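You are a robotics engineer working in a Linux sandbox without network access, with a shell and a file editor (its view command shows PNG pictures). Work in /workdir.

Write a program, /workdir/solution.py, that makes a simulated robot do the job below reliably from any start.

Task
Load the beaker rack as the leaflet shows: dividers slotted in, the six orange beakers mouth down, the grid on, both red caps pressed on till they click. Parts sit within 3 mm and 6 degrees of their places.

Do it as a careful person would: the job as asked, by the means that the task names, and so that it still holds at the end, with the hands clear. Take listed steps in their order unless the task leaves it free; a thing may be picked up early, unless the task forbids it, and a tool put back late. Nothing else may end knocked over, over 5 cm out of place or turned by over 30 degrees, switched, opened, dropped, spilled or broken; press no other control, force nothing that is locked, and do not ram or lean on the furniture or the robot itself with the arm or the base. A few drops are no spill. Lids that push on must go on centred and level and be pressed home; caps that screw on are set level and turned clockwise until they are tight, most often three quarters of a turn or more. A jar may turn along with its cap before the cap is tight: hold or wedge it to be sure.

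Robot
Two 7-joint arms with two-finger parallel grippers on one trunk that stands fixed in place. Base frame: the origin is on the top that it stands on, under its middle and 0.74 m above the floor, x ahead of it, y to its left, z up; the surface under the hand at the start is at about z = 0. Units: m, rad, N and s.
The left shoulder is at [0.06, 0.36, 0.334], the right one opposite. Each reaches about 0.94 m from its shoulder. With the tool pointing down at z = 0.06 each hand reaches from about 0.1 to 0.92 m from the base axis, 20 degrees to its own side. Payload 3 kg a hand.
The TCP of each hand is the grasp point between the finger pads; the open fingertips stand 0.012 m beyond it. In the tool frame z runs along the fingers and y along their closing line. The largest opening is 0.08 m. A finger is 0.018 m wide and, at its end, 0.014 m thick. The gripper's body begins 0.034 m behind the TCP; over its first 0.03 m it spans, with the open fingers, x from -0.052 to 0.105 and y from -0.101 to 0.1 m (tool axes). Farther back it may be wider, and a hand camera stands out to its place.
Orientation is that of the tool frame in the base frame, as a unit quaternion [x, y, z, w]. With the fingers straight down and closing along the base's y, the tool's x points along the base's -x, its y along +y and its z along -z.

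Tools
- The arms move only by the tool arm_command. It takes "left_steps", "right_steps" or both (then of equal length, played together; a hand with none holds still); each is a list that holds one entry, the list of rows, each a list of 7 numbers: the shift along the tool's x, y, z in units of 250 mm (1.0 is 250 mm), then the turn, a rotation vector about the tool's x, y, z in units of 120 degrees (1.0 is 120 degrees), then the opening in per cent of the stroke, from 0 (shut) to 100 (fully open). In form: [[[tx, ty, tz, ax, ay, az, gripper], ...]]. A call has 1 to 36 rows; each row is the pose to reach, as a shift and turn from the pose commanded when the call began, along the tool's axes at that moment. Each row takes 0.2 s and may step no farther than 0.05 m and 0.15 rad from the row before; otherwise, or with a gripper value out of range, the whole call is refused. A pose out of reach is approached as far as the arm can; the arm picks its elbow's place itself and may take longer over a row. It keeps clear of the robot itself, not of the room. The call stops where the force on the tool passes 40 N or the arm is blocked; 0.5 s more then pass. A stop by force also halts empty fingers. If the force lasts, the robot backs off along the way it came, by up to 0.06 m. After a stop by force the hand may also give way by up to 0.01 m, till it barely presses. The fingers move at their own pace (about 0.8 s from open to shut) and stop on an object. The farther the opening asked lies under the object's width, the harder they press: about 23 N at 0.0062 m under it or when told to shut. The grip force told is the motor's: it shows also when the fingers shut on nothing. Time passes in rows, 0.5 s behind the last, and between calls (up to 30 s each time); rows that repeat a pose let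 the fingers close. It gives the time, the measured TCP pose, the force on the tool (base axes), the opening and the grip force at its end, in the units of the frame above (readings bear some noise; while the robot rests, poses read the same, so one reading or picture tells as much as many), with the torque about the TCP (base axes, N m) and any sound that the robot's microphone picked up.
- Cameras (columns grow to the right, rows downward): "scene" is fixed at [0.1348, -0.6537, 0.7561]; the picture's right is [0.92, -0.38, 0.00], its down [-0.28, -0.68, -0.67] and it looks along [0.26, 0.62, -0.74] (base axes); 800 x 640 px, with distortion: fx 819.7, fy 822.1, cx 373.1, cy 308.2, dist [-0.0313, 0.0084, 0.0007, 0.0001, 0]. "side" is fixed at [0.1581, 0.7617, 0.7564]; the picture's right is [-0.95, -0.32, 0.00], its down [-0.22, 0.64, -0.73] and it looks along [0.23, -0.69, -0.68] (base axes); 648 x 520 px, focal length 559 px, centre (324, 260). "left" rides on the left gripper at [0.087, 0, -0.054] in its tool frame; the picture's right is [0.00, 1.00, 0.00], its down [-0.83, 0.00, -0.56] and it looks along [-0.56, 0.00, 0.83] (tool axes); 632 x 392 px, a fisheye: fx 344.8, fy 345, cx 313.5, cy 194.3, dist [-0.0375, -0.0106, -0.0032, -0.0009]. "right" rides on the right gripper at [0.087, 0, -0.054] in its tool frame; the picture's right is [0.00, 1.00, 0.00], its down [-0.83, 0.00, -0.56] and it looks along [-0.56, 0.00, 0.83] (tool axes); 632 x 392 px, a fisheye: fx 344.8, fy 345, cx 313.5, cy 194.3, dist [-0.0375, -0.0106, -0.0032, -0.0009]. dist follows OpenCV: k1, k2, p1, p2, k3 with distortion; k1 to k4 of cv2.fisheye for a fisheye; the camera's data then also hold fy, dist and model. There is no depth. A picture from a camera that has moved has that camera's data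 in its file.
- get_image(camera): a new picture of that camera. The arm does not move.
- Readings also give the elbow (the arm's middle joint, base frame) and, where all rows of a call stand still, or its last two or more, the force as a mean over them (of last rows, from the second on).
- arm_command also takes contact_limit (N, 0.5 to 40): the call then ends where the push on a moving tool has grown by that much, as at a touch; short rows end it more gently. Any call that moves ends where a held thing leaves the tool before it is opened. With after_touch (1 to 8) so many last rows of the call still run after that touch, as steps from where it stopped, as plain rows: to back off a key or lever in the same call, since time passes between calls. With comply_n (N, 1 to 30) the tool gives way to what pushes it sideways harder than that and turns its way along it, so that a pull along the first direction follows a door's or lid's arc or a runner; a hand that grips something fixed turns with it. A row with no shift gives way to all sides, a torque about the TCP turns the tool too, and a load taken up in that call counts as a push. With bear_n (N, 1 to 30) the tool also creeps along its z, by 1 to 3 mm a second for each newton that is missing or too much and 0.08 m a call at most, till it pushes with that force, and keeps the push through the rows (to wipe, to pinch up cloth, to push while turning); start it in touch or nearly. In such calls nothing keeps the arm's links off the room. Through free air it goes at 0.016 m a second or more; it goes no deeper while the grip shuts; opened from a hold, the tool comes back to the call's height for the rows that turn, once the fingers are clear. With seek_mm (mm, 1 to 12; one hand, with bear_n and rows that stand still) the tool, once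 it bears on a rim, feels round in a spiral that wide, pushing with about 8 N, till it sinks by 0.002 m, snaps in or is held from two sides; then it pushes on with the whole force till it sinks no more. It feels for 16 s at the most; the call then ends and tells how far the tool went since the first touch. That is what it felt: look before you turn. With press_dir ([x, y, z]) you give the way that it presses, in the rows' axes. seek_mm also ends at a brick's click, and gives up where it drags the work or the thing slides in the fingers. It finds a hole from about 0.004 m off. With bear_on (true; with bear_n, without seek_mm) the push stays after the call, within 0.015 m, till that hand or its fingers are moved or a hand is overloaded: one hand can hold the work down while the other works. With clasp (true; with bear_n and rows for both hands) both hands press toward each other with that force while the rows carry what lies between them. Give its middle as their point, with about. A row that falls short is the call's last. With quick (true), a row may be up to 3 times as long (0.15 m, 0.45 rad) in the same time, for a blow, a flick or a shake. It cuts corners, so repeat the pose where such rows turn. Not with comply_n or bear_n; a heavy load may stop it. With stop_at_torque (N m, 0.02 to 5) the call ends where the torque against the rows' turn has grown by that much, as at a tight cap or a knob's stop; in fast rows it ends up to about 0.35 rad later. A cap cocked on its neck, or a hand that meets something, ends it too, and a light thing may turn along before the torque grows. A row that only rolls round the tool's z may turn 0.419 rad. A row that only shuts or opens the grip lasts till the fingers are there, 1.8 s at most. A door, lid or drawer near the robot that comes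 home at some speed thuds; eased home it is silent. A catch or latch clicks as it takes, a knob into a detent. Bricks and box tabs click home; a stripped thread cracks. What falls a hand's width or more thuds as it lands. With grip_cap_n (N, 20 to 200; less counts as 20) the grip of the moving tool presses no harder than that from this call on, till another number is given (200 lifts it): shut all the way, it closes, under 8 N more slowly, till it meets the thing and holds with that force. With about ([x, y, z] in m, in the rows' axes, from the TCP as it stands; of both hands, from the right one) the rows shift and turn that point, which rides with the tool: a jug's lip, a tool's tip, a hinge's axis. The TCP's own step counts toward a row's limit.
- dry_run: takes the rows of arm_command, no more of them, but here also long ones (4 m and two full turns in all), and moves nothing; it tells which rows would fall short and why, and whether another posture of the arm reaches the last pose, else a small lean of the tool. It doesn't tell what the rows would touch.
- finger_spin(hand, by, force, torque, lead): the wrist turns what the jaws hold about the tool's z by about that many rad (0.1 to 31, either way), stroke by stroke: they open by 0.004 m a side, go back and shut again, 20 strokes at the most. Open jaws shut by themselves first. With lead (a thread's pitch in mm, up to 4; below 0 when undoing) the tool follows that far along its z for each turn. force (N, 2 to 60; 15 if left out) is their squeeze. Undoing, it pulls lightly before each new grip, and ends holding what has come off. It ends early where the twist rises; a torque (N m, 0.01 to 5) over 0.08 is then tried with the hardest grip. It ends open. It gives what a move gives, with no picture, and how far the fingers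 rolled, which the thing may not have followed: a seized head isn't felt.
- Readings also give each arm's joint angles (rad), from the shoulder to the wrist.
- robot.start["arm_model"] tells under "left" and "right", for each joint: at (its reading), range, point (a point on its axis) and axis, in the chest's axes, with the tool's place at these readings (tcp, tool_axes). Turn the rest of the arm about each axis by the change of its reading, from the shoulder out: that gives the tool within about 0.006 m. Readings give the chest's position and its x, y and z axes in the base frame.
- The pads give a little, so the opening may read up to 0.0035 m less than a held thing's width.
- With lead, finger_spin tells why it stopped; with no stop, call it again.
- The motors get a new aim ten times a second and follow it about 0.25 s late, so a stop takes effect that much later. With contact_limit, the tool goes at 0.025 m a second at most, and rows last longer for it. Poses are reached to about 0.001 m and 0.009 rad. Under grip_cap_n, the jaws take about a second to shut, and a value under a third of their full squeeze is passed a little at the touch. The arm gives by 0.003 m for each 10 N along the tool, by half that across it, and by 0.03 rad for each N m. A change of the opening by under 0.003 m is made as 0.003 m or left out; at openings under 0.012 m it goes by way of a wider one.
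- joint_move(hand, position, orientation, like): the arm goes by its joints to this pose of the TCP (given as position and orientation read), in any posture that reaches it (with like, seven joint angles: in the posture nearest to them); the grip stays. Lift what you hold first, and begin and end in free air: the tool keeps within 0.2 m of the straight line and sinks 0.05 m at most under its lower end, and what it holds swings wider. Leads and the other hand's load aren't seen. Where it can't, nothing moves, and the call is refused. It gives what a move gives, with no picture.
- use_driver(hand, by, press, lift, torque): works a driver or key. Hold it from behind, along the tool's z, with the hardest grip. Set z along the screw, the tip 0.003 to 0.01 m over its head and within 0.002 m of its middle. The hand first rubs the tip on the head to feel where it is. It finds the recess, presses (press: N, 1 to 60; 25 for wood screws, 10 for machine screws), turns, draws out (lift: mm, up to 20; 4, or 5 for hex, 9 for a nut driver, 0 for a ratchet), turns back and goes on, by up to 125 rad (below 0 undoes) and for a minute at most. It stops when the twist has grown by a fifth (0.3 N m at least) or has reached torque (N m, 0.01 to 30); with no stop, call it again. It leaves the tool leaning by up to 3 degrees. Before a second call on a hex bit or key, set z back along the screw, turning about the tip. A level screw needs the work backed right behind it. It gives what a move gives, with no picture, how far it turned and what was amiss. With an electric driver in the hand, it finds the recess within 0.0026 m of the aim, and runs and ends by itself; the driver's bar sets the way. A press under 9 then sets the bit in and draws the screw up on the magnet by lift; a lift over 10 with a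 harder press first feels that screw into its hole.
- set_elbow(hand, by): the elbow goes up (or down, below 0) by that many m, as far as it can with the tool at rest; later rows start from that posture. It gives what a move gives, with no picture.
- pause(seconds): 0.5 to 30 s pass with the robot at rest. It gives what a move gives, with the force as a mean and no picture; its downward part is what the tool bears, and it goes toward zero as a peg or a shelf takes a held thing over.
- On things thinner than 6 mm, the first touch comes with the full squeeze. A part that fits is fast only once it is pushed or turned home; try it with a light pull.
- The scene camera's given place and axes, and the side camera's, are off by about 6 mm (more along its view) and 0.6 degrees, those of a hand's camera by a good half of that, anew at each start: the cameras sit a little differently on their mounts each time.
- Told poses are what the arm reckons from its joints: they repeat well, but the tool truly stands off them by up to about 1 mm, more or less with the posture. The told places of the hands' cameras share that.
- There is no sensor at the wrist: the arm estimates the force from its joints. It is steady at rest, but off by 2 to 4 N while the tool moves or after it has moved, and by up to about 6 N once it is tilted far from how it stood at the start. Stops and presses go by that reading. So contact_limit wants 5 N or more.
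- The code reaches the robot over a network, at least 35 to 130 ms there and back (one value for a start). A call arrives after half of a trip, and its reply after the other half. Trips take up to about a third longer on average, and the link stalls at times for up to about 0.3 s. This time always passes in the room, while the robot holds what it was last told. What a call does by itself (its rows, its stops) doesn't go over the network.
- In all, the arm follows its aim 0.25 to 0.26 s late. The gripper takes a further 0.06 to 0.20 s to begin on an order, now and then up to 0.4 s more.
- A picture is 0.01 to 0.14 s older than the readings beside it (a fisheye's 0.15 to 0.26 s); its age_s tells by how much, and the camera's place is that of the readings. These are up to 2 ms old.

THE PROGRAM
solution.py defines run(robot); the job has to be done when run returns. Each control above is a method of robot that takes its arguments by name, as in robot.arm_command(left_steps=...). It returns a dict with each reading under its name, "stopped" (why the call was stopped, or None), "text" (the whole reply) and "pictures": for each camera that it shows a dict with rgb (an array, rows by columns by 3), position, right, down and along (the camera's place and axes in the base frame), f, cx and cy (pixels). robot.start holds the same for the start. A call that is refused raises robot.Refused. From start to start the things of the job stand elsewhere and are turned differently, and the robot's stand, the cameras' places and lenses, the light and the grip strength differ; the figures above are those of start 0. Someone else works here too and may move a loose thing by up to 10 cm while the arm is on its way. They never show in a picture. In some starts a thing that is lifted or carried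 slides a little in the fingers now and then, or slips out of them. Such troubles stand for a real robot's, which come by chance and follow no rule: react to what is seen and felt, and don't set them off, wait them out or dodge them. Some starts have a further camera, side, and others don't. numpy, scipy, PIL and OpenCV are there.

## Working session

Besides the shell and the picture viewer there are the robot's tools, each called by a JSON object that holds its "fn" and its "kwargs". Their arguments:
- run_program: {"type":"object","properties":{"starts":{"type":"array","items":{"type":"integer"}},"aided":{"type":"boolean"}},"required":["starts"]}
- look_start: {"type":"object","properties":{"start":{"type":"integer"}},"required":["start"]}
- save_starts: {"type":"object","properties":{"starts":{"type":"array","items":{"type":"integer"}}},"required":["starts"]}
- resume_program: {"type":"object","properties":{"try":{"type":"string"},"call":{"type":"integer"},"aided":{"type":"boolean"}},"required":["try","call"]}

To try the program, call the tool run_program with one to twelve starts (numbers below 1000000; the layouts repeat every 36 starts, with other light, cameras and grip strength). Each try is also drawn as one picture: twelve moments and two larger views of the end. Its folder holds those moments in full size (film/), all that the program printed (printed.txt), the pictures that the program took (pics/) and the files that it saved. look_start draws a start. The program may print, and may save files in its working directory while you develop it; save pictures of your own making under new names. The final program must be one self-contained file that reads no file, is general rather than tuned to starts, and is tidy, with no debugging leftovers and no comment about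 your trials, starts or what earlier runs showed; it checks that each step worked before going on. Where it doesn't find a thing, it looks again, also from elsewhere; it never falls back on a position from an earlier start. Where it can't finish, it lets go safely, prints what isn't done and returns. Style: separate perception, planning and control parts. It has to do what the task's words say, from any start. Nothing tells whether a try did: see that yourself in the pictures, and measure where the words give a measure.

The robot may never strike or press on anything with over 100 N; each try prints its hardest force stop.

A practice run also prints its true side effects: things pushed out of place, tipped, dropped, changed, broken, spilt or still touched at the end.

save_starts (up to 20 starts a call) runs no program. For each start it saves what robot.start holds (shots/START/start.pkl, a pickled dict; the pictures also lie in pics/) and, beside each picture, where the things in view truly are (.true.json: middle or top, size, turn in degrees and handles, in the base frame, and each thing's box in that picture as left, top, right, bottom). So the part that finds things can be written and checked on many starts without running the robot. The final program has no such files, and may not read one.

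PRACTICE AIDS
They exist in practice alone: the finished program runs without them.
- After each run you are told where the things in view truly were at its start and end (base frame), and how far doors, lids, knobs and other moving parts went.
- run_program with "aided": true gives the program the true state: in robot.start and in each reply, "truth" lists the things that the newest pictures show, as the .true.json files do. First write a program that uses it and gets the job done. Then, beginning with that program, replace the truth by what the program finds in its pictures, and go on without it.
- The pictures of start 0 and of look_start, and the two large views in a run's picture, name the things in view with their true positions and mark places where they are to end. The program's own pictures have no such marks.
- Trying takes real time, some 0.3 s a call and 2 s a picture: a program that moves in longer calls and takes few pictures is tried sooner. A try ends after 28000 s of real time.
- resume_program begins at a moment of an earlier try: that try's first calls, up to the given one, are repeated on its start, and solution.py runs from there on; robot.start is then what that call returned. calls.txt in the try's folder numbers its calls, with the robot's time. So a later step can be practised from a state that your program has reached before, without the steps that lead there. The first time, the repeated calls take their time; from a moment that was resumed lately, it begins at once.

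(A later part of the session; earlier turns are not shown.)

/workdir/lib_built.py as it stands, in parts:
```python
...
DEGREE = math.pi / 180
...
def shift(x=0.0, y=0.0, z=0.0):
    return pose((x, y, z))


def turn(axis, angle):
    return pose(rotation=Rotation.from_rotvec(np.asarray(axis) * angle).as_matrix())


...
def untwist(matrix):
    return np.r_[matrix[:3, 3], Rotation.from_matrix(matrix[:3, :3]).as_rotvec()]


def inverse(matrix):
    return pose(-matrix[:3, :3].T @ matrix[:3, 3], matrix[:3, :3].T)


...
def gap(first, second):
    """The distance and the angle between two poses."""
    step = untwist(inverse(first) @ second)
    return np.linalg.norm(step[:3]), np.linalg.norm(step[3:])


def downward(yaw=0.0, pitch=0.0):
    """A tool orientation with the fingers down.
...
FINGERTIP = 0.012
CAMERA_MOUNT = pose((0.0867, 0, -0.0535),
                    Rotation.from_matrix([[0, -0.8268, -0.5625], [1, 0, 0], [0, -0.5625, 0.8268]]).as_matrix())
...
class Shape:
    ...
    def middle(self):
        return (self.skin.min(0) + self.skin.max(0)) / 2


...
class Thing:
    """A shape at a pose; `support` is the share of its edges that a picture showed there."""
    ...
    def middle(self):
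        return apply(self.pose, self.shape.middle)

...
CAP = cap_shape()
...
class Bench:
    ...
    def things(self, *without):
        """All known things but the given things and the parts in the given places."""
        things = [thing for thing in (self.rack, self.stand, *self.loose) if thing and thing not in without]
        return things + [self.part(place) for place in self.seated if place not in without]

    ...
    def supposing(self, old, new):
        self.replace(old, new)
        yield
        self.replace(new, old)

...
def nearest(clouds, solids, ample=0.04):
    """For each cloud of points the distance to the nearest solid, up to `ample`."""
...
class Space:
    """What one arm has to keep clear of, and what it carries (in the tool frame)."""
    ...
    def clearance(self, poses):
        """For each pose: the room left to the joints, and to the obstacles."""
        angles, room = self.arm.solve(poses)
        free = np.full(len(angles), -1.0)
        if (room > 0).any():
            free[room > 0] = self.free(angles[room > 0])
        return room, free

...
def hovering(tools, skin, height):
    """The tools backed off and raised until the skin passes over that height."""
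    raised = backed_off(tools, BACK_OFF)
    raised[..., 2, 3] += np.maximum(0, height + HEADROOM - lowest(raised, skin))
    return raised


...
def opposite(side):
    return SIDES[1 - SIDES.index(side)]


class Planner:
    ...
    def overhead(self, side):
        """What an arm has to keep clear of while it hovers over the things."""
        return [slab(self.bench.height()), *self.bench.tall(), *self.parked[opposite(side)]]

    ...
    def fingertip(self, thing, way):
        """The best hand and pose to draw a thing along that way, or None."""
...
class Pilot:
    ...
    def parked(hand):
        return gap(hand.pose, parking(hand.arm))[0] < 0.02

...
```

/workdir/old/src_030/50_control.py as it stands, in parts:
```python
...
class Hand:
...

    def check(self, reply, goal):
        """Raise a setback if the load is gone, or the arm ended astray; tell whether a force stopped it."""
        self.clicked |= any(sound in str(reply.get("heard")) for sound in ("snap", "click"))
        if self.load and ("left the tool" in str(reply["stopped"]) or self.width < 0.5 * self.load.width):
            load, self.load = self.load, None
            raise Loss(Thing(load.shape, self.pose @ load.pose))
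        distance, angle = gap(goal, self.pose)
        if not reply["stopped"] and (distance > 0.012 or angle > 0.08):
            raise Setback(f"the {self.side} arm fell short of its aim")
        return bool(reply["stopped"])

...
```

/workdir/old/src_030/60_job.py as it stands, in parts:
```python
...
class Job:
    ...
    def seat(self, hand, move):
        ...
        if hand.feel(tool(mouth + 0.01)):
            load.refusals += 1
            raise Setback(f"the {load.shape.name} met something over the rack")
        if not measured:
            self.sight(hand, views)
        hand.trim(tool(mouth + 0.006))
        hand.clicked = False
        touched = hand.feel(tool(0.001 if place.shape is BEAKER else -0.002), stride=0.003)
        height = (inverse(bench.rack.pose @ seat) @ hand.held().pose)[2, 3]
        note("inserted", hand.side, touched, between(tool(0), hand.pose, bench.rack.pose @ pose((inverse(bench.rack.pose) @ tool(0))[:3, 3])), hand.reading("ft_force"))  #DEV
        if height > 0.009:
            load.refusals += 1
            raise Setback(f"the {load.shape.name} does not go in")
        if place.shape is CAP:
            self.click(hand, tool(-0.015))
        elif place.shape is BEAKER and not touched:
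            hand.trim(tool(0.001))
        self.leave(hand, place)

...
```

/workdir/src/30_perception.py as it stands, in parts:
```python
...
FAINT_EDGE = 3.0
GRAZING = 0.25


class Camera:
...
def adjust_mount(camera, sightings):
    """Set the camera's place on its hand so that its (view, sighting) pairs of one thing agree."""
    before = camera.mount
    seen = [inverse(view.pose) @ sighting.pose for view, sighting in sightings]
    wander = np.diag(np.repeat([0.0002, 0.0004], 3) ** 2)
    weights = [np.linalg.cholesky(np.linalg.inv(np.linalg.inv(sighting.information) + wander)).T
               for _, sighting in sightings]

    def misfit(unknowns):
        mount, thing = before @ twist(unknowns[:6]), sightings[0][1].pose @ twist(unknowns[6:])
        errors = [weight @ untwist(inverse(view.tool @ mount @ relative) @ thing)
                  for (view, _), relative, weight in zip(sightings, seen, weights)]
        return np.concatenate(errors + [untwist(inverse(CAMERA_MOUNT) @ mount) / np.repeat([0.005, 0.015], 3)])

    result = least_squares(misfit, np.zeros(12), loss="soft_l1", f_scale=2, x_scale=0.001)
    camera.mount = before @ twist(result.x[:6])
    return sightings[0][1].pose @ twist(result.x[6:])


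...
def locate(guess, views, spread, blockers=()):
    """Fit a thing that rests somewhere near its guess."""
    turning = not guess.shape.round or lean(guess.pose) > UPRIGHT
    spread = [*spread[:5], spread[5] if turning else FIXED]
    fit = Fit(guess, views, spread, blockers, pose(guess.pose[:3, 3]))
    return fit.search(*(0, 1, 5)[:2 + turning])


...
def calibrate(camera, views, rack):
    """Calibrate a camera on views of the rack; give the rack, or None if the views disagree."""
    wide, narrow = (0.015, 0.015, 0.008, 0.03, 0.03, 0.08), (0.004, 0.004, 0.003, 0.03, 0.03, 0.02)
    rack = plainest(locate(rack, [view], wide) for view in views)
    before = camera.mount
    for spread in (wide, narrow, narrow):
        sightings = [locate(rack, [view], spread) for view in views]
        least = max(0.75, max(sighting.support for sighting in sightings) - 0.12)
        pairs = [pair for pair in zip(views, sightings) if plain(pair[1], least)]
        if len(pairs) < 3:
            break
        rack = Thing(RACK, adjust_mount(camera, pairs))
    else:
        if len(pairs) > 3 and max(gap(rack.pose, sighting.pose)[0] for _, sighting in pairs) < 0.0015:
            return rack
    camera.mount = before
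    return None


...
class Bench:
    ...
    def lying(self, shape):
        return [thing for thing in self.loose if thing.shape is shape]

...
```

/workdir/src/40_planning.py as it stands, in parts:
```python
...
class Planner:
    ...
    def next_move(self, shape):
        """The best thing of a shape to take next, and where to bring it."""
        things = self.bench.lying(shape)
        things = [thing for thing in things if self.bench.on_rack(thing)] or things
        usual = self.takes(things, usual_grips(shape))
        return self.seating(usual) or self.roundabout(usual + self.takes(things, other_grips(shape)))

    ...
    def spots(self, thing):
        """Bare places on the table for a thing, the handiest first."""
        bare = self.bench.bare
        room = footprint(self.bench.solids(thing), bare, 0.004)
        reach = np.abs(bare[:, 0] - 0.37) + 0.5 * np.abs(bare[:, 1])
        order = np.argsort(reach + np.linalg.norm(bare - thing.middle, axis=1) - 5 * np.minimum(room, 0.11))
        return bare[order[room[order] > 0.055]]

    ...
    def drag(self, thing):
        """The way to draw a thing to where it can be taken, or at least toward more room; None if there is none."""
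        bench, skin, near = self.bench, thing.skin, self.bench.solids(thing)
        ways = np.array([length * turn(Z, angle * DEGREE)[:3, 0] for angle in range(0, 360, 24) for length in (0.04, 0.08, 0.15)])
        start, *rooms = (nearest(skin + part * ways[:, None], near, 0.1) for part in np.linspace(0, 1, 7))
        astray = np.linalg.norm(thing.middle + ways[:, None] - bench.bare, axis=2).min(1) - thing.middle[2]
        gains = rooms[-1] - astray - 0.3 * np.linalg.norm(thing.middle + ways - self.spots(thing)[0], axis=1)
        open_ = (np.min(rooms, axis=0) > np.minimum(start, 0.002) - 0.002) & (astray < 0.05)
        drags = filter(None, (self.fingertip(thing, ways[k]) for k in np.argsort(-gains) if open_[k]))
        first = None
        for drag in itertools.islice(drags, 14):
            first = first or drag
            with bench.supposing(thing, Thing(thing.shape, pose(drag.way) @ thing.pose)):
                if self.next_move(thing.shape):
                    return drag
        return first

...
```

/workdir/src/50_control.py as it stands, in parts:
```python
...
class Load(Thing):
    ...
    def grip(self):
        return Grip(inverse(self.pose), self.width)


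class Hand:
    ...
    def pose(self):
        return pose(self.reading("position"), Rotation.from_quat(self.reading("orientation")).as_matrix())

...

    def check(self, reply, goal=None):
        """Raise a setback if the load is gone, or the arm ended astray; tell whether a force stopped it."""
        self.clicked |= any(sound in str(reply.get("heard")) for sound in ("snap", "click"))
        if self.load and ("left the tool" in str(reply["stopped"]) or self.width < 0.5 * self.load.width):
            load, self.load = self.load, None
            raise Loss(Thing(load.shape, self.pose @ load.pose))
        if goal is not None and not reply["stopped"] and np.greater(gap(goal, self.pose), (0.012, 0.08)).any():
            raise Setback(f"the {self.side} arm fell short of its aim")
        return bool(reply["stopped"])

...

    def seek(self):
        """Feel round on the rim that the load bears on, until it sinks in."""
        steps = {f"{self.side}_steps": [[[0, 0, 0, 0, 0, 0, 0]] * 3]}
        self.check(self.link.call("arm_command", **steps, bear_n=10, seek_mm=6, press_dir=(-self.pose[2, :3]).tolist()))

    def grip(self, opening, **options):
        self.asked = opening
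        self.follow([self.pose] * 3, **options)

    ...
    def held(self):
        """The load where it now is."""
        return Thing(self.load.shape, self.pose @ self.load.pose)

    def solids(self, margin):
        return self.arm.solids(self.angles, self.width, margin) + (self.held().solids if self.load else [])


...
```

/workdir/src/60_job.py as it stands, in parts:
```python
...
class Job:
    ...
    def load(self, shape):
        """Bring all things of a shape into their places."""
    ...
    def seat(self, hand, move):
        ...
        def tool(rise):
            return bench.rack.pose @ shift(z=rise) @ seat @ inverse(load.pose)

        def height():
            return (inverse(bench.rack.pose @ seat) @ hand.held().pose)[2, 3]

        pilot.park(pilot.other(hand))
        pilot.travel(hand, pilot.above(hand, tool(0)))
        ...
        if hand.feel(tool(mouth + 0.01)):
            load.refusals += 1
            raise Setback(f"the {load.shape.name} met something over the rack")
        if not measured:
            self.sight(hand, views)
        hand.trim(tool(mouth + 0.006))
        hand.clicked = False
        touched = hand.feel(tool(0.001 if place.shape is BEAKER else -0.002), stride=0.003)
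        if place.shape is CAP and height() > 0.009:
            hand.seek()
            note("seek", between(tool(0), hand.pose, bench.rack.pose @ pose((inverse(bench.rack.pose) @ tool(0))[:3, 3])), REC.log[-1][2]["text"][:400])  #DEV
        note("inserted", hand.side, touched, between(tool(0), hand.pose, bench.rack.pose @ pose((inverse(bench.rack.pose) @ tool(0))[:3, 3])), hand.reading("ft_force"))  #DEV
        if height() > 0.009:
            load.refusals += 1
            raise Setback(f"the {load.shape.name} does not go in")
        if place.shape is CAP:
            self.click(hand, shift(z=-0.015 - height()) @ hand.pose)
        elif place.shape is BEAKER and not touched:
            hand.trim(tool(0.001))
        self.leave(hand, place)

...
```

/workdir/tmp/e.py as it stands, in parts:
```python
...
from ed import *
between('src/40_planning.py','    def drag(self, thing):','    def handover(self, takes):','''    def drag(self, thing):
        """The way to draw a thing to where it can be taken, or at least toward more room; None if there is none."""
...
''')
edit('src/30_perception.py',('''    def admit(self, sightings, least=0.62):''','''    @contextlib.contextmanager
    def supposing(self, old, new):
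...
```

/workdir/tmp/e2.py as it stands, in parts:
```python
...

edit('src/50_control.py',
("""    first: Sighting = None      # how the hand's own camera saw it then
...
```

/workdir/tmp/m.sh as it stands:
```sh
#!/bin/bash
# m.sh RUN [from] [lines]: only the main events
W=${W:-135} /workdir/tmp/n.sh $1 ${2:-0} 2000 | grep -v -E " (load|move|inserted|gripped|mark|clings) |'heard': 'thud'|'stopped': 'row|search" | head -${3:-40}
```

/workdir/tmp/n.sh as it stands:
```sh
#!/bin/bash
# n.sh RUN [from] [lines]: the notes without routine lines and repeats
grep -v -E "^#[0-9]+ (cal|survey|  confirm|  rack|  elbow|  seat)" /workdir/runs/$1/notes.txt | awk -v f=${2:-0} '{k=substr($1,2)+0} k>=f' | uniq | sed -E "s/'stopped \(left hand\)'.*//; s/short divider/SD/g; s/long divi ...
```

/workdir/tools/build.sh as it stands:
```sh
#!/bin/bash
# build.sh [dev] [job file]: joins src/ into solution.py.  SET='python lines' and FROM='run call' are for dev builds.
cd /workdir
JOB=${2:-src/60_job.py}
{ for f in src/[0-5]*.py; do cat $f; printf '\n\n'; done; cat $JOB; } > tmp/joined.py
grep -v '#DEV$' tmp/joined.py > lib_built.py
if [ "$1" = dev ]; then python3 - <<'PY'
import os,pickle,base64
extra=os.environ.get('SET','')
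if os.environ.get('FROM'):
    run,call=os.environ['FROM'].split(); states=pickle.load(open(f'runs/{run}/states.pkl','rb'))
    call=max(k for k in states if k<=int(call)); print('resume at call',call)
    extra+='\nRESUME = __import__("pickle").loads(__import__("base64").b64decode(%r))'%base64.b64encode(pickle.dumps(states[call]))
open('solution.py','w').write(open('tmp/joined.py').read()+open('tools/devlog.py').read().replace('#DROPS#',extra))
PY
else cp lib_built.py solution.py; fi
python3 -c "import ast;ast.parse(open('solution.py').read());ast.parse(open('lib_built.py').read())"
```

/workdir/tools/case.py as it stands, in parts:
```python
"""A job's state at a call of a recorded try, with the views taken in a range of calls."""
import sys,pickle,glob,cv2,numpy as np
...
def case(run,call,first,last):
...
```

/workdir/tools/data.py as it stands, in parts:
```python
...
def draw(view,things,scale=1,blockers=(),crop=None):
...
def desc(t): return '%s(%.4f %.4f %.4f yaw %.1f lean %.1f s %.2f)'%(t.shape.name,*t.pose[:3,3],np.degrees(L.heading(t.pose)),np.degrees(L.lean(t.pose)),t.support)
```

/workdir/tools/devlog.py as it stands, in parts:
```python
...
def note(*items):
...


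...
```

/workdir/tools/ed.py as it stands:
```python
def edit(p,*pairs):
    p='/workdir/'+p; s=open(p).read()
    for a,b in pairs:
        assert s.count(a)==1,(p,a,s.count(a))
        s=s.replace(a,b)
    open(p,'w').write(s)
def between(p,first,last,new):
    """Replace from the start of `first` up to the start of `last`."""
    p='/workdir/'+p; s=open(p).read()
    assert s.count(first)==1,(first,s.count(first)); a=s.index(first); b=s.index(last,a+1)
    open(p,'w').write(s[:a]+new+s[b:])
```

```bash
cd /workdir; export PYTHONPATH=$PYTHONPATH:/workdir:/workdir/tools OMP_NUM_THREADS=1 OPENBLAS_NUM_THREADS=1; python3 - <<'E'
from ed import *
edit('src/30_perception.py',
("""        return np.concatenate(errors + [untwist(inverse(CAMERA_MOUNT) @ mount) / np.repeat([0.005, 0.015], 3)])
""","""        errors += [untwist(inverse(CAMERA_MOUNT) @ mount) / np.repeat([0.005, 0.015], 3), [(thing[2, 3] - MAT) / 0.0002] * 2]
        return np.concatenate(errors)
"""),
('''so that its (view, sighting) pairs of one thing agree."""''','''so that its (view, sighting) pairs of the rack agree."""'''),
("GRAZING = 0.25\n","GRAZING = 0.25\nMAT = 0.0027    # how high the rack stands over the table\n"))
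edit('src/50_control.py',
("""    def check(self, reply, goal=None):
""","""    def check(self, reply, goal):
"""),
("""        if goal is not None and not reply["stopped"] and""","""        if not reply["stopped"] and"""))
between('src/50_control.py','    def seek(self):','    def grip(self, opening','')
between('src/60_job.py','        if place.shape is CAP and height() > 0.009:','        note("inserted"','        height = (inverse(bench.rack.pose @ seat) @ hand.held().pose)[2, 3]\n')
edit('src/60_job.py',
("""
        def height():
            return (inverse(bench.rack.pose @ seat) @ hand.held().pose)[2, 3]
""",""),
("if height() > 0.009:","if height > 0.009:"),
("shift(z=-0.015 - height()) @ hand.pose","tool(-0.015)"))
E
tools/build.sh; cat > tmp/c2.py <<'E'
from case import *
import sys,re
for run in sys.argv[1:]:
    st=pickle.load(open(f'runs/{run}/states.pkl','rb')); c=min(st)
    bench,pl,views,d=case(run,c,0,c)
    out=run; R=[]
    grid=bench.lying(L.GRID)[0]
    for side in ('left','right'):
        A=[v for v in views if v.side==side]; V=A[2:]; cam=V[0].camera
        g0=L.locate(grid,A,(0.01,0.01,0.01,0.02,0.02,0.05),bench.solids(grid))
        cam.mount=L.CAMERA_MOUNT
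        r=L.calibrate(cam,V,bench.rack)
        if r is None: out+=' FAIL'; continue
        R.append(r); g=L.locate(grid,A,(0.01,0.01,0.01,0.02,0.02,0.05),bench.solids(grid))
        worst=max(L.gap(r.pose,L.locate(r,[v],(0.004,0.004,0.003,0.03,0.03,0.02)).pose)[0] for v in V)
        out+=' | %s z %.1f worst %.1f gridz %.1f->%.1f'%(side,r.pose[2,3]*1e3,worst*1e3,g0.pose[2,3]*1e3,g.pose[2,3]*1e3)
    print(out,(R[0].pose-R[-1].pose)[:3,3]*1e3,flush=True)
E
python3 tmp/c2.py 031_start19 030_start10 030_start15 030_start17 030_start2 030_start20 & python3 tmp/c2.py 026_start13 026_start22 026_start32 026_start34 026_start5 026_start1; wait
```

```text
031_start19 | left z 3.6 worst 1.3 gridz 3.9->2.0 | right z 2.8 worst 0.3 gridz 1.1->0.9 [-0.8  0.6  0.8]
026_start13 | left z 2.7 worst 0.5 gridz 0.5->0.4 | right z 2.8 worst 0.7 gridz 1.3->0.5 [-0.1 -0.7 -0.1]
030_start10 | left z 2.7 worst 0.3 gridz 1.6->1.3 | right z 2.7 worst 0.3 gridz 0.9->0.7 [-0.   0.1 -0. ]
026_start22 | left z 2.7 worst 0.3 gridz 2.1->2.1 | right z 2.6 worst 0.5 gridz 0.3->0.9 [0.3 0.4 0.1]
030_start15 | left z 2.7 worst 0.3 gridz 0.5->0.5 | right z 2.6 worst 0.5 gridz -0.1->0.2 [ 0.5 -0.4  0.1]
026_start32 | left z 2.8 worst 0.5 gridz 3.0->2.4 | right z 2.8 worst 0.5 gridz 1.6->0.9 [-0.  -0.7 -0. ]
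030_start17 | left z 2.6 worst 0.4 gridz 0.2->0.3 | right z 2.7 worst 0.3 gridz 0.2->0.3 [ 0.3  0.5 -0. ]
026_start34 | left z 2.7 worst 0.3 gridz 0.7->1.1 | right z 2.7 worst 0.5 gridz 0.3->0.4 [-1.2  0.1 -0. ]
030_start2 | left z 2.7 worst 0.3 gridz 0.9->1.3 | right z 2.7 worst 0.4 gridz 0.5->1.0 [0.6 0.3 0. ]
026_start5 | left z 2.7 worst 0.2 gridz 1.1->1.6 | right z 2.5 worst 0.6 gridz 0.8->1.4 [0.2 0.5 0.1]
030_start20 | left z 2.7 worst 0.7 gridz 0.4->0.5 | right z 2.8 worst 0.4 gridz 0.9->0.6 [ 0.  -0.1 -0.1]
026_start1 | left z 2.7 worst 0.2 gridz 0.5->0.3 | right z 2.8 worst 0.3 gridz 1.0->0.7 [ 0.  -0.5 -0.1]
```

```bash
cd /workdir; export PYTHONPATH=$PYTHONPATH:/workdir:/workdir/tools OMP_NUM_THREADS=1 OPENBLAS_NUM_THREADS=1; sed -i 's/for _, sighting in pairs) < 0.0015:/for _, sighting in pairs) < 0.0025:/' src/30_perception.py; SET='DROPS={"long divider":1,"short divider":1,"most":1}; KINDS=["long divider","short divider"]; SETBACKS_PER_KIND=6; TOUR=TOUR[:0]' tools/build.sh dev
```

```text
(no output)
```

{"fn": "run_program", "kwargs": {"starts": [0,3,6,11,12,19,25,31], "aided": true}}

```text
start 0: the program ran to its end; ended at 459 s after 212 calls; force stops 0; side effects: none; picture: runs/032_start0/film.png
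truly, at the start (base frame, m): 
truly, at the end (base frame, m): 
Stopped: no hand can take the short divider where it lies.
Not done: 1 x short divider not in place; 6 x beaker not in place; 1 x grid not in place; 2 x cap not in place

start 3: the program ran to its end; ended at 579 s after 283 calls; force stops 0; side effects: none; picture: runs/032_start3/film.png
truly, at the start (base frame, m): 
truly, at the end (base frame, m): 
Not done: 6 x beaker not in place; 1 x grid not in place; 2 x cap not in place

start 6: the program ran to its end; ended at 456 s after 218 calls; force stops 0; side effects: none; picture: runs/032_start6/film.png
truly, at the start (base frame, m): small blue beaker rack middle [0.255, -0.011, 0.057], turned -160.0 degrees; long divider middle [0.335, 0.228, 0.036], turned 0.0 degrees; short divider middle [0.335, 0.28, 0.036], turned 0.0 degrees; short divider middle [0.335, 0.332, 0.036], turned 0.0 degrees; orange beaker middle [0.247, -0.168, 0.04], turned 3.0 degrees; orange beaker middle [0.133, -0.215, 0.04], turned 2.0 degrees; orange beaker middle [0.348, -0.169, 0.04], turned -2.0 degrees; orange beaker middle [0.299, -0.29, 0.04], turned -28.0 degrees; orange beaker middle [0.458, -0.164, 0.04], turned -30.0 degrees; orange beaker middle [0.473, -0.287, 0.04], turned 11.0 degrees; hold-down grid middle [0.48, 0.035, 0.014], turned -93.0 degrees; red locking cap middle [0.386, 0.446, 0.01], turned -124.0 degrees; red locking cap middle [0.181, 0.185, 0.01], turned 24.0 degrees; beaker rack leaflet middle [0.648, -0.013, 0.133], turned -90.0 degrees
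truly, at the end (base frame, m): small blue beaker rack middle [0.254, -0.011, 0.057], turned -160.0 degrees; long divider middle [0.254, -0.011, 0.036], turned 21.0 degrees; short divider middle [0.223, -0.023, 0.036], turned -69.0 degrees; short divider middle [0.286, 0.0, 0.036], turned -69.0 degrees; orange beaker middle [0.247, -0.168, 0.04], turned 3.0 degrees; orange beaker middle [0.133, -0.215, 0.04], turned 2.0 degrees; orange beaker middle [0.348, -0.169, 0.04], turned -2.0 degrees; orange beaker middle [0.299, -0.29, 0.04], turned -28.0 degrees; orange beaker middle [0.458, -0.164, 0.04], turned -30.0 degrees; orange beaker middle [0.473, -0.287, 0.04], turned 11.0 degrees; hold-down grid middle [0.48, 0.035, 0.014], turned -93.0 degrees; red locking cap middle [0.386, 0.446, 0.01], turned -124.0 degrees; red locking cap middle [0.181, 0.185, 0.01], turned 24.0 degrees; spacer sleeve middle [0.315, 0.595, 0.015], turned 0.0 degrees; black thumb nut middle [0.373, 0.595, 0.009], turned 0.0 degrees; knurled brass nozzle middle [0.431, 0.595, 0.02], turned 0.0 degrees
Not done: 6 x beaker not in place; 1 x grid not in place; 2 x cap not in place

start 11: the program ran to its end; ended at 707 s after 334 calls; force stops 0; side effects: none; picture: runs/032_start11/film.png
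truly, at the start (base frame, m): 
truly, at the end (base frame, m): 
Not done: 6 x beaker not in place; 1 x grid not in place; 2 x cap not in place

start 12: the program ran to its end; ended at 638 s after 304 calls; force stops 0; side effects: none; picture: runs/032_start12/film.png
truly, at the start (base frame, m): 
truly, at the end (base frame, m): 
Not done: 6 x beaker not in place; 1 x grid not in place; 2 x cap not in place

start 19: the program ran to its end; ended at 638 s after 295 calls; force stops 0; side effects: none; picture: runs/032_start19/film.png
truly, at the start (base frame, m): 
truly, at the end (base frame, m): 
Not done: 6 x beaker not in place; 1 x grid not in place; 2 x cap not in place

start 25: the program ran to its end; ended at 470 s after 224 calls; force stops 0; side effects: none; picture: runs/032_start25/film.png
truly, at the start (base frame, m): 
truly, at the end (base frame, m): 
Not done: 6 x beaker not in place; 1 x grid not in place; 2 x cap not in place

start 31: the program ran to its end; ended at 649 s after 301 calls; force stops 0; side effects: none; picture: runs/032_start31/film.png
truly, at the start (base frame, m): 
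truly, at the end (base frame, m): 
Not done: 6 x beaker not in place; 1 x grid not in place; 2 x cap not in place
```

```bash
cd /workdir; W=160 tmp/m.sh 032_start0 0 40; for s in 3 6 11 12 19 25 31; do echo == $s; tmp/m.sh 032_start$s 0 200 | grep -E "SETBACK|handover|drag|close|wall|seat" | cut -c1-110; done
```

```text
#65 pick right LD(0.3350 0.2279 0.0103 y-0.1 l0.4 s0.84) moved [-0.5 0.1 2.3 0.4 0.0 -0.3] grip [0.0 0.0 49.0 -0.0 -172.0 -0.0]
#100 pick left SD(0.3355 0.3318 0.0080 y0.2 l0.3 s0.93) moved [-0.0 -0.0 -0.0 -0.3 -0.1 -0.1] grip [27.0 0.0 50.0 -0.0 -156.0 -0.0]
#108 FORCED DROP SD [250.8 118.7 207.4]
#108 SETBACK the SD is lost [250.8 118.7 207.4]
#123 suspect SD(0.2621 0.1455 0.0051 y170.0 l91.0 s0.86) 733
#135   close SD(0.2619 0.1455 0.0047 y155.7 l90.7 s0.85) 1272
#135 suspect SD(-0.0500 0.1811 0.0174 y90.1 l60.3 s0.80) 445
#135 suspect SD(-0.0619 0.1771 0.0078 y89.9 l56.8 s0.79) 433
#142 pick right SD(0.3351 0.2797 0.0078 y-0.1 l0.1 s0.92) moved [-0.3 -0.2 -0.2 0.1 0.0 -0.4] grip [-36.0 0.0 50.0 0.0 172.0 0.0]
#162 measured 3 251 0.9 [-1.3 0.3 1.7 -0.0 0.2 0.4]
#176 drag right SD(0.2619 0.1455 0.0047 y155.7 l90.7 s0.85) [285.8 146.5 17.9 61.7 -148.9 10.9] [-32.4  23.5   0. ]
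#181   dragged [254.2 169.4 21.4 61.7 -149.0 11.3] [2.9, -3.8, 6.5]
#198 suspect SD(0.2355 0.1639 0.0051 y2.3 l92.1 s0.87) 676
#210   close SD(0.2356 0.1638 0.0049 y-4.5 l92.2 s0.85) 1219
#210 suspect SD(0.2355 0.1639 0.0050 y2.4 l92.1 s0.87) 676
#210 suspect SD(0.2696 0.2082 0.0030 y9.9 l88.4 s0.82) 687
#210 suspect SD(0.2696 0.1547 0.0552 y160.5 l143.9 s0.34) 599
#212 wall 573 cpu 90
== 3
#72 SETBACK the LD is lost [256.3 184.1 207.4]
#97   close LD(0.2736 0.2289 0.0078 y179.9 l0.0 s0.85) 1725
#156 SETBACK the SD is lost [321.7 332.7 202.3]
#183   close SD(0.2892 0.3328 0.0073 y-179.4 l0.5 s0.92) 1144
#283 wall 686 cpu 102
== 6
#73 SETBACK the LD is lost [266.3  15.6 206.6]
#98   close LD(0.2574 -0.0035 0.0093 y41.8 l27.6 s0.82) 1930
#218 wall 547 cpu 71
== 11
#73 SETBACK the LD is lost [333.6 127.5 201.1]
#99   close LD(0.3340 0.1267 0.0074 y-179.8 l0.3 s0.85) 1604
#156 SETBACK the SD is lost [381.4 139.5 227.2]
#182   close SD(0.4398 0.1609 0.0015 y69.8 l89.7 s0.86) 1250
#189 SETBACK the SD is lost [371.  179.1 202.1]
#216   close SD(0.3351 0.1803 0.0077 y-0.2 l8.1 s0.89) 1185
#279 handover left [312.0 139.8 259.9 28.5 -70.2 163.3] [27.0 0.0 50.0 -0.0 -156.0 -0.0]
#334 wall 841 cpu 134
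== 12
#75 SETBACK the LD is lost [333.6   5.3 203.8]
#101   close LD(0.4520 0.0319 0.0102 y-18.9 l93.7 s0.81) 1876
#119 handover right [309.8 -17.8 209.0 -48.0 6.0 -42.4] [0.0 0.0 49.0 -0.0 -164.0 -0.0]
#186 SETBACK the SD is lost [298.3 231.7 203.1]
#212   close SD(0.3380 0.2315 0.0081 y-0.2 l8.0 s0.86) 1204
#304 wall 757 cpu 111
== 19
#72 SETBACK the LD is lost [318.7 159.5 207.9]
#97   close LD(0.3006 0.1930 0.0062 y163.3 l91.0 s0.83) 1840
#115 handover right [330.1 -137.9 209.0 -48.0 -5.9 42.4] [0.0 0.0 49.0 178.3 -0.0 25.1]
#182 SETBACK the SD is lost [361.2 332.4 202.2]
#209   close SD(0.3359 0.3314 0.0093 y-0.1 l8.0 s0.85) 1125
#295 wall 766 cpu 103
== 25
#104 SETBACK the SD is lost [360.8 281.9 175.1]
#135   close SD(0.3258 0.2815 0.0074 y-0.2 l0.2 s0.87) 1030
#224 wall 576 cpu 76
== 31
#62 SETBACK the LD is lost [332.8 178.1 200.9]
#86   close LD(0.3350 0.1776 0.0077 y-179.8 l0.2 s0.86) 1643
#99 SETBACK the LD is lost [335.6 177.9 201.3]
#124   close LD(0.3405 0.1780 0.0075 y0.3 l0.2 s0.87) 1620
#183 SETBACK the SD is lost [362.1 230.8 202.1]
#211   close SD(0.3393 0.2304 0.0069 y-179.7 l0.2 s0.82) 1123
#301 wall 762 cpu 128
```

View /workdir/runs/032_start0/film.png

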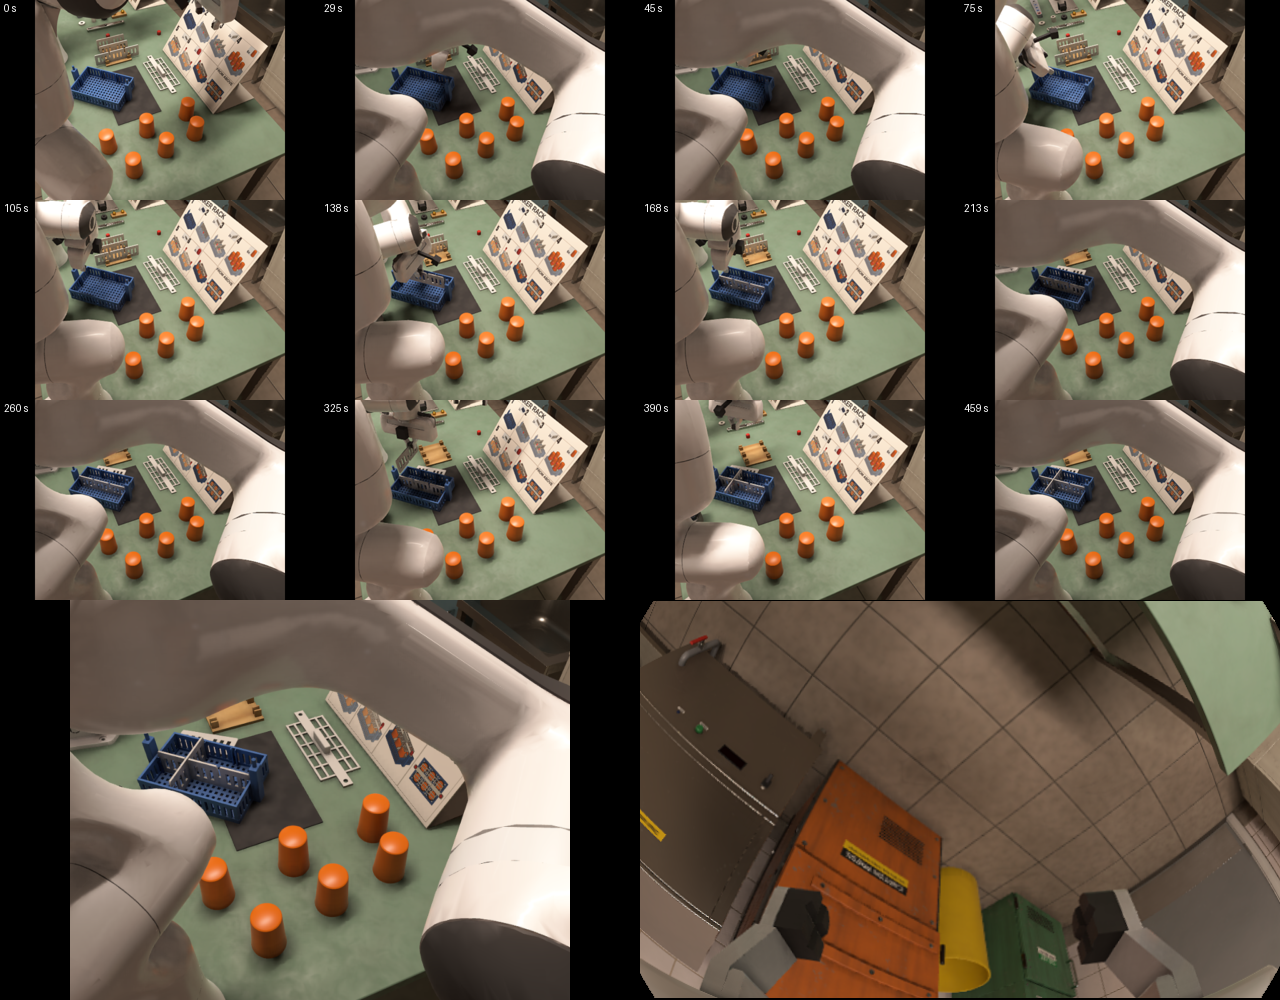

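```bash
cd /workdir; export PYTHONPATH=$PYTHONPATH:/workdir:/workdir/tools OMP_NUM_THREADS=1 OPENBLAS_NUM_THREADS=1; cat > tmp/d1.py <<'E'
from case import *
import time
for call in (176-4,210):
    bench,pl,views,d=case('032_start0',call,199,210)
    t=bench.lying(L.SHORT_DIVIDER)[0]; print(data.desc(t),t.middle*1e3)
    skin,near=t.skin,bench.solids(t)
    ways=np.array([length*L.turn(L.Z,a*L.DEGREE)[:3,0] for a in range(0,360,24) for length in (0.04,0.08,0.15)])
    start,*rooms=(L.nearest(skin+part*ways[:,None],near,0.1) for part in np.linspace(0,1,7))
    astray=np.linalg.norm(t.middle+ways[:,None]-bench.bare,axis=2).min(1)-t.middle[2]
    open_=(np.min(rooms,axis=0)>np.minimum(start,0.002)-0.002)
    print('start',start[0]*1e3)
    for k in np.flatnonzero(open_): print(ways[k]*1e3,'end room %.0f astray %.0f'%(rooms[-1][k]*1e3,astray[k]*1e3),bool(pl.fingertip(t,ways[k])))
cv2.imwrite('tmp/a.png',np.hstack([data.draw(v,[t]) for v in views[:3]]))
E
python3 tmp/d1.py
```

```text
short divider(0.2619 0.1455 0.0047 yaw 155.7 lean 90.7 s 0.00) [278.9 167.7   4.4]
start 3.1679244733761824
[-32.4  23.5   0. ] end room 4 astray 24 True
[-64.7  47.    0. ] end room 3 astray 33 False
[ 26.8 -29.7   0. ] end room 2 astray 77 True
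short divider(0.2356 0.1638 0.0049 yaw -4.5 lean 92.2 s 0.00) [252.7 186.    3.8]
start 3.5757609069234464
[-32.4  23.5   0. ] end room 2 astray 33 False
[-64.7  47.    0. ] end room 2 astray 14 False
```

View /workdir/tmp/a.png

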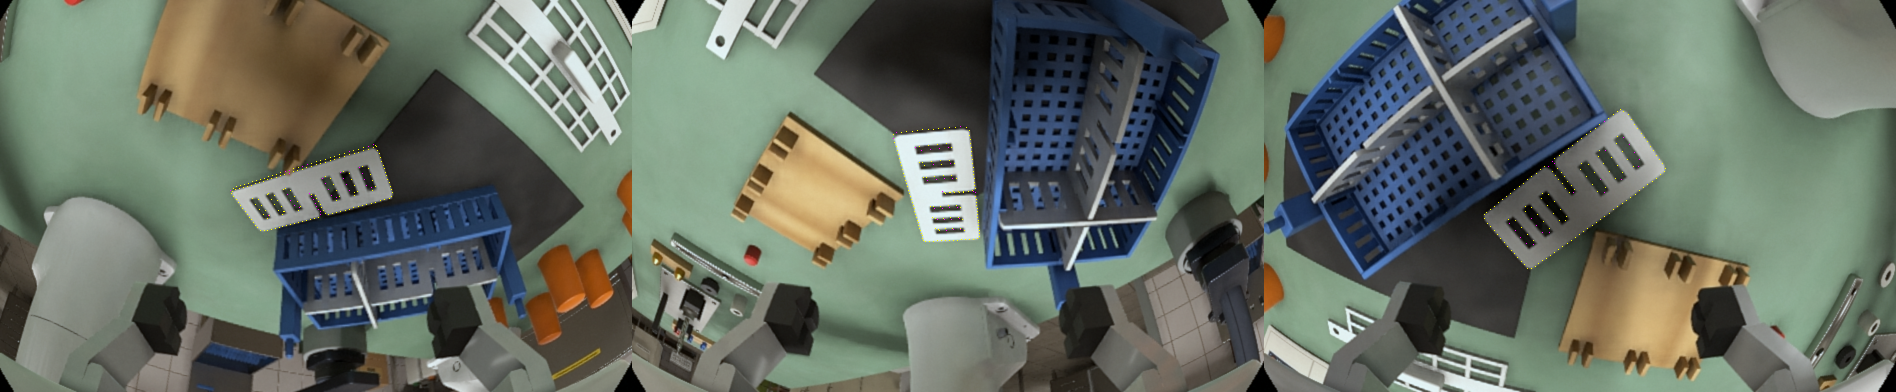

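```bash
cd /workdir; export PYTHONPATH=$PYTHONPATH:/workdir:/workdir/tools OMP_NUM_THREADS=1 OPENBLAS_NUM_THREADS=1; python3 - <<'E'
from ed import *
between('src/40_planning.py','        ways = np.array([length * turn(Z, angle * DEGREE)[:3, 0]','        drags = filter(None',
'''        ways = np.array([length * turn(Z, angle * DEGREE)[:3, 0]
                         for angle in range(0, 360, 10) for length in (0.04, 0.08, 0.12, 0.16)])
        start, *rooms = (nearest(skin + part * ways[:, None], near, 0.1) for part in np.linspace(0, 1, 7))
        scraping = np.minimum(start, 0) - np.minimum(np.min(rooms, axis=0), 0)
        astray = np.linalg.norm(thing.middle + ways[:, None] - bench.bare, axis=2).min(1) - thing.middle[2]
        detour = np.linalg.norm(thing.middle + ways - self.spots(thing)[0], axis=1)
        gains = rooms[-1] - 5 * scraping - 0.4 * astray - 0.3 * detour
        open_ = (scraping < 0.003) & (astray < 0.1)
''')
edit('src/40_planning.py',("itertools.islice(drags, 14)","itertools.islice(drags, 20)"))
E
tools/build.sh; cat > tmp/d1.py <<'E'
from case import *
import time
for run,call,shape in (('032_start0',172,L.SHORT_DIVIDER),('032_start0',210,L.SHORT_DIVIDER),('030_start21',358,L.CAP),('031_start15',400,L.CAP)):
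    bench,arms,pl,d=state.load(run,call)
    for t in bench.lying(shape):
        t0=time.time(); print(run,data.desc(t),t.middle*1e3,bool(pl.next_move(shape)))
        g=pl.drag(t)
        if g:
            with bench.supposing(t,L.Thing(shape,L.pose(g.way)@t.pose)): print('  ',g.side,g.way*1e3,bool(pl.next_move(shape)),'%.0fs'%(time.time()-t0))
        else: print('   none')
E
python3 tmp/d1.py; W=170 tmp/m.sh 031_start15 199 30
```

```text
032_start0 short divider(0.2619 0.1455 0.0047 yaw 155.7 lean 90.7 s 0.00) [278.9 167.7   4.4] False
   right [ 69.3 -40.    0. ] True 27s
032_start0 short divider(0.2356 0.1638 0.0049 yaw -4.5 lean 92.2 s 0.00) [252.7 186.    3.8] False
   right [103.9 -60.    0. ] True 34s
030_start21 cap(0.2361 0.2821 0.0125 yaw 9.2 lean 96.6 s 0.00) [226.3 280.5  11.4] False
   none
031_start15 cap(0.2081 0.1506 0.0090 yaw 177.1 lean 87.8 s 0.00) [218.1 150.1   9.4] False
   none
#199 seek [1.5 -3.4 5.2 0.0 -0.7 0.5] time: 433.3
#227 SETBACK the cap is lost [209.6 -29.2 250.5]
#241 suspect cap(0.2862 0.1596 0.0125 y39.7 l91.0 s0.95) 240
#255   close cap(0.2852 0.1600 0.0117 y39.2 l89.8 s0.96) 180
#262 pick right cap(0.2855 0.1597 0.0119 y39.5 l89.6 s0.99) moved [0.3 -0.5 -0.0 0.3 0.2 -0.0] grip [-10.5 0.0 10.0 0.0 90.0 0.0]
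#272 set down right cap(0.4446 0.0166 0.0107 y70.0 l92.0 s0.00) [448.0 26.1 21.0 102.4 -146.3 1.6]
#285 pick left cap(0.4442 0.0149 0.0090 y68.1 l92.0 s0.89) moved [1.7 -0.2 -1.7 1.9 -0.0 0.1] grip [10.1 0.0 12.7 -0.0 -105.0 -0.0]
#294 set down left cap(0.4442 -0.0074 0.0000 y-0.0 l0.0 s0.00) [440.8 -8.6 20.2 -153.0 -27.0 -72.5]
#307 pick left cap(0.4420 -0.0081 -0.0013 y-0.0 l0.0 s0.99) moved [-2.2 -0.7 -1.3 0.0 0.0 0.0] grip [0.0 0.0 22.1 0.0 172.0 0.0]
#320 OFFSET [2.6 1.5 0. ]
#324 seek [-1.8 -3.6 1.8 -0.3 0.2 -0.1] time: 730.5
#337 wall 820 cpu 125
```

```bash
cd /workdir; export PYTHONPATH=$PYTHONPATH:/workdir:/workdir/tools OMP_NUM_THREADS=1 OPENBLAS_NUM_THREADS=1; cat > tmp/d2.py <<'E'
from case import *
from lib_built import *
for run,call,shape in (('030_start21',358,L.CAP),('031_start15',400,L.CAP)):
    bench,arms,pl,d=state.load(run,call)
    print([data.desc(t) for t in bench.things() if np.linalg.norm(t.middle-bench.lying(shape)[0].middle)<0.22])
    thing=bench.lying(shape)[0]; skin,near=thing.skin,bench.solids(thing)
    print('start room',nearest(skin[None],near,0.1)*1e3)
    points = skin[np.argsort(0.3 * np.linalg.norm((skin - thing.middle)[:, :2], axis=1) - skin[:, 2])[:24:8]]
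    print(points*1e3)
    for pitch in (0,20,-20,40,-40,55):
      tools=np.array([pose(points[0])@downward(y*DEGREE,pitch*DEGREE)@shift(z=-FINGERTIP) for y in range(0,360,15)])
      for side,arm in arms.items():
        low,above=Space(arm,near+pl.parked[opposite(side)],0),Space(arm,pl.overhead(side))
        r,f=low.clearance(shift(z=0.004)@tools); tr,tf=above.clearance(hovering(tools,above.skin,bench.height()))
        print(pitch,side,'reach',(r>0.03).sum(),'free',((r>0.03)&(f>0.003)).sum(),'top reach',((r>0.03)&(f>0.003)&(tr>0.03)).sum(),'all',((r>0.03)&(f>0.003)&(tr>0.03)&(tf>0.012)).sum())
E
python3 tmp/d2.py
```

```text
['divider stand(0.3347 0.1802 -0.0000 yaw -0.1 lean 0.0 s 0.00)', 'short divider(0.3354 0.1801 0.0080 yaw 0.1 lean 0.0 s 0.00)', 'short divider(0.3354 0.2323 0.0080 yaw 0.1 lean 0.0 s 0.00)', 'long divider(0.3354 0.1286 0.0080 yaw -0.0 lean 0.0 s 0.00)', 'cap(0.2361 0.2821 0.0125 yaw 9.2 lean 96.6 s 0.00)']
start room [43.3]
[[225.2 280.3  21.3]
 [214.6 285.7  17.2]
 [214.9 288.8  10.2]]
0 right reach 21 free 0 top reach 0 all 0
0 left reach 0 free 0 top reach 0 all 0
20 right reach 22 free 0 top reach 0 all 0
20 left reach 0 free 0 top reach 0 all 0
-20 right reach 18 free 1 top reach 1 all 0
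-20 left reach 0 free 0 top reach 0 all 0
40 right reach 16 free 0 top reach 0 all 0
40 left reach 10 free 0 top reach 0 all 0
-40 right reach 8 free 0 top reach 0 all 0
-40 left reach 10 free 0 top reach 0 all 0
55 right reach 14 free 0 top reach 0 all 0
55 left reach 14 free 1 top reach 0 all 0
['rack(0.1653 0.0197 0.0014 yaw 74.2 lean 1.0 s 0.00)', 'divider stand(0.3348 0.2801 -0.0000 yaw -179.9 lean 0.0 s 0.00)', 'short divider(0.3357 0.3324 0.0080 yaw -180.0 lean 0.0 s 0.00)', 'short divider(0.3356 0.2805 0.0080 yaw 179.9 lean 0.0 s 0.00)', 'long divider(0.3357 0.2286 0.0080 yaw 179.9 lean 0.0 s 0.00)', 'cap(0.2081 0.1506 0.0090 yaw 177.1 lean 87.8 s 0.00)', 'grid(0.1635 0.0193 0.0904 yaw 73.9 lean 1.1 s 0.00)']
start room [7.1]
[[217.8 150.1  19.4]
 [208.2 157.7  16.1]
 [208.6 160.6   9. ]]
0 right reach 20 free 0 top reach 0 all 0
0 left reach 0 free 0 top reach 0 all 0
20 right reach 24 free 5 top reach 5 all 1
20 left reach 22 free 5 top reach 0 all 0
-20 right reach 16 free 0 top reach 0 all 0
-20 left reach 22 free 0 top reach 0 all 0
40 right reach 23 free 0 top reach 0 all 0
40 left reach 18 free 0 top reach 0 all 0
-40 right reach 14 free 0 top reach 0 all 0
-40 left reach 18 free 0 top reach 0 all 0
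55 right reach 22 free 0 top reach 0 all 0
55 left reach 18 free 0 top reach 0 all 0
```

```bash
cd /workdir; export PYTHONPATH=$PYTHONPATH:/workdir:/workdir/tools OMP_NUM_THREADS=1 OPENBLAS_NUM_THREADS=1; SET='DROPS={"beaker":0.55,"most":3}; SETBACKS_PER_KIND=10' tools/build.sh dev
```

```text
(no output)
```

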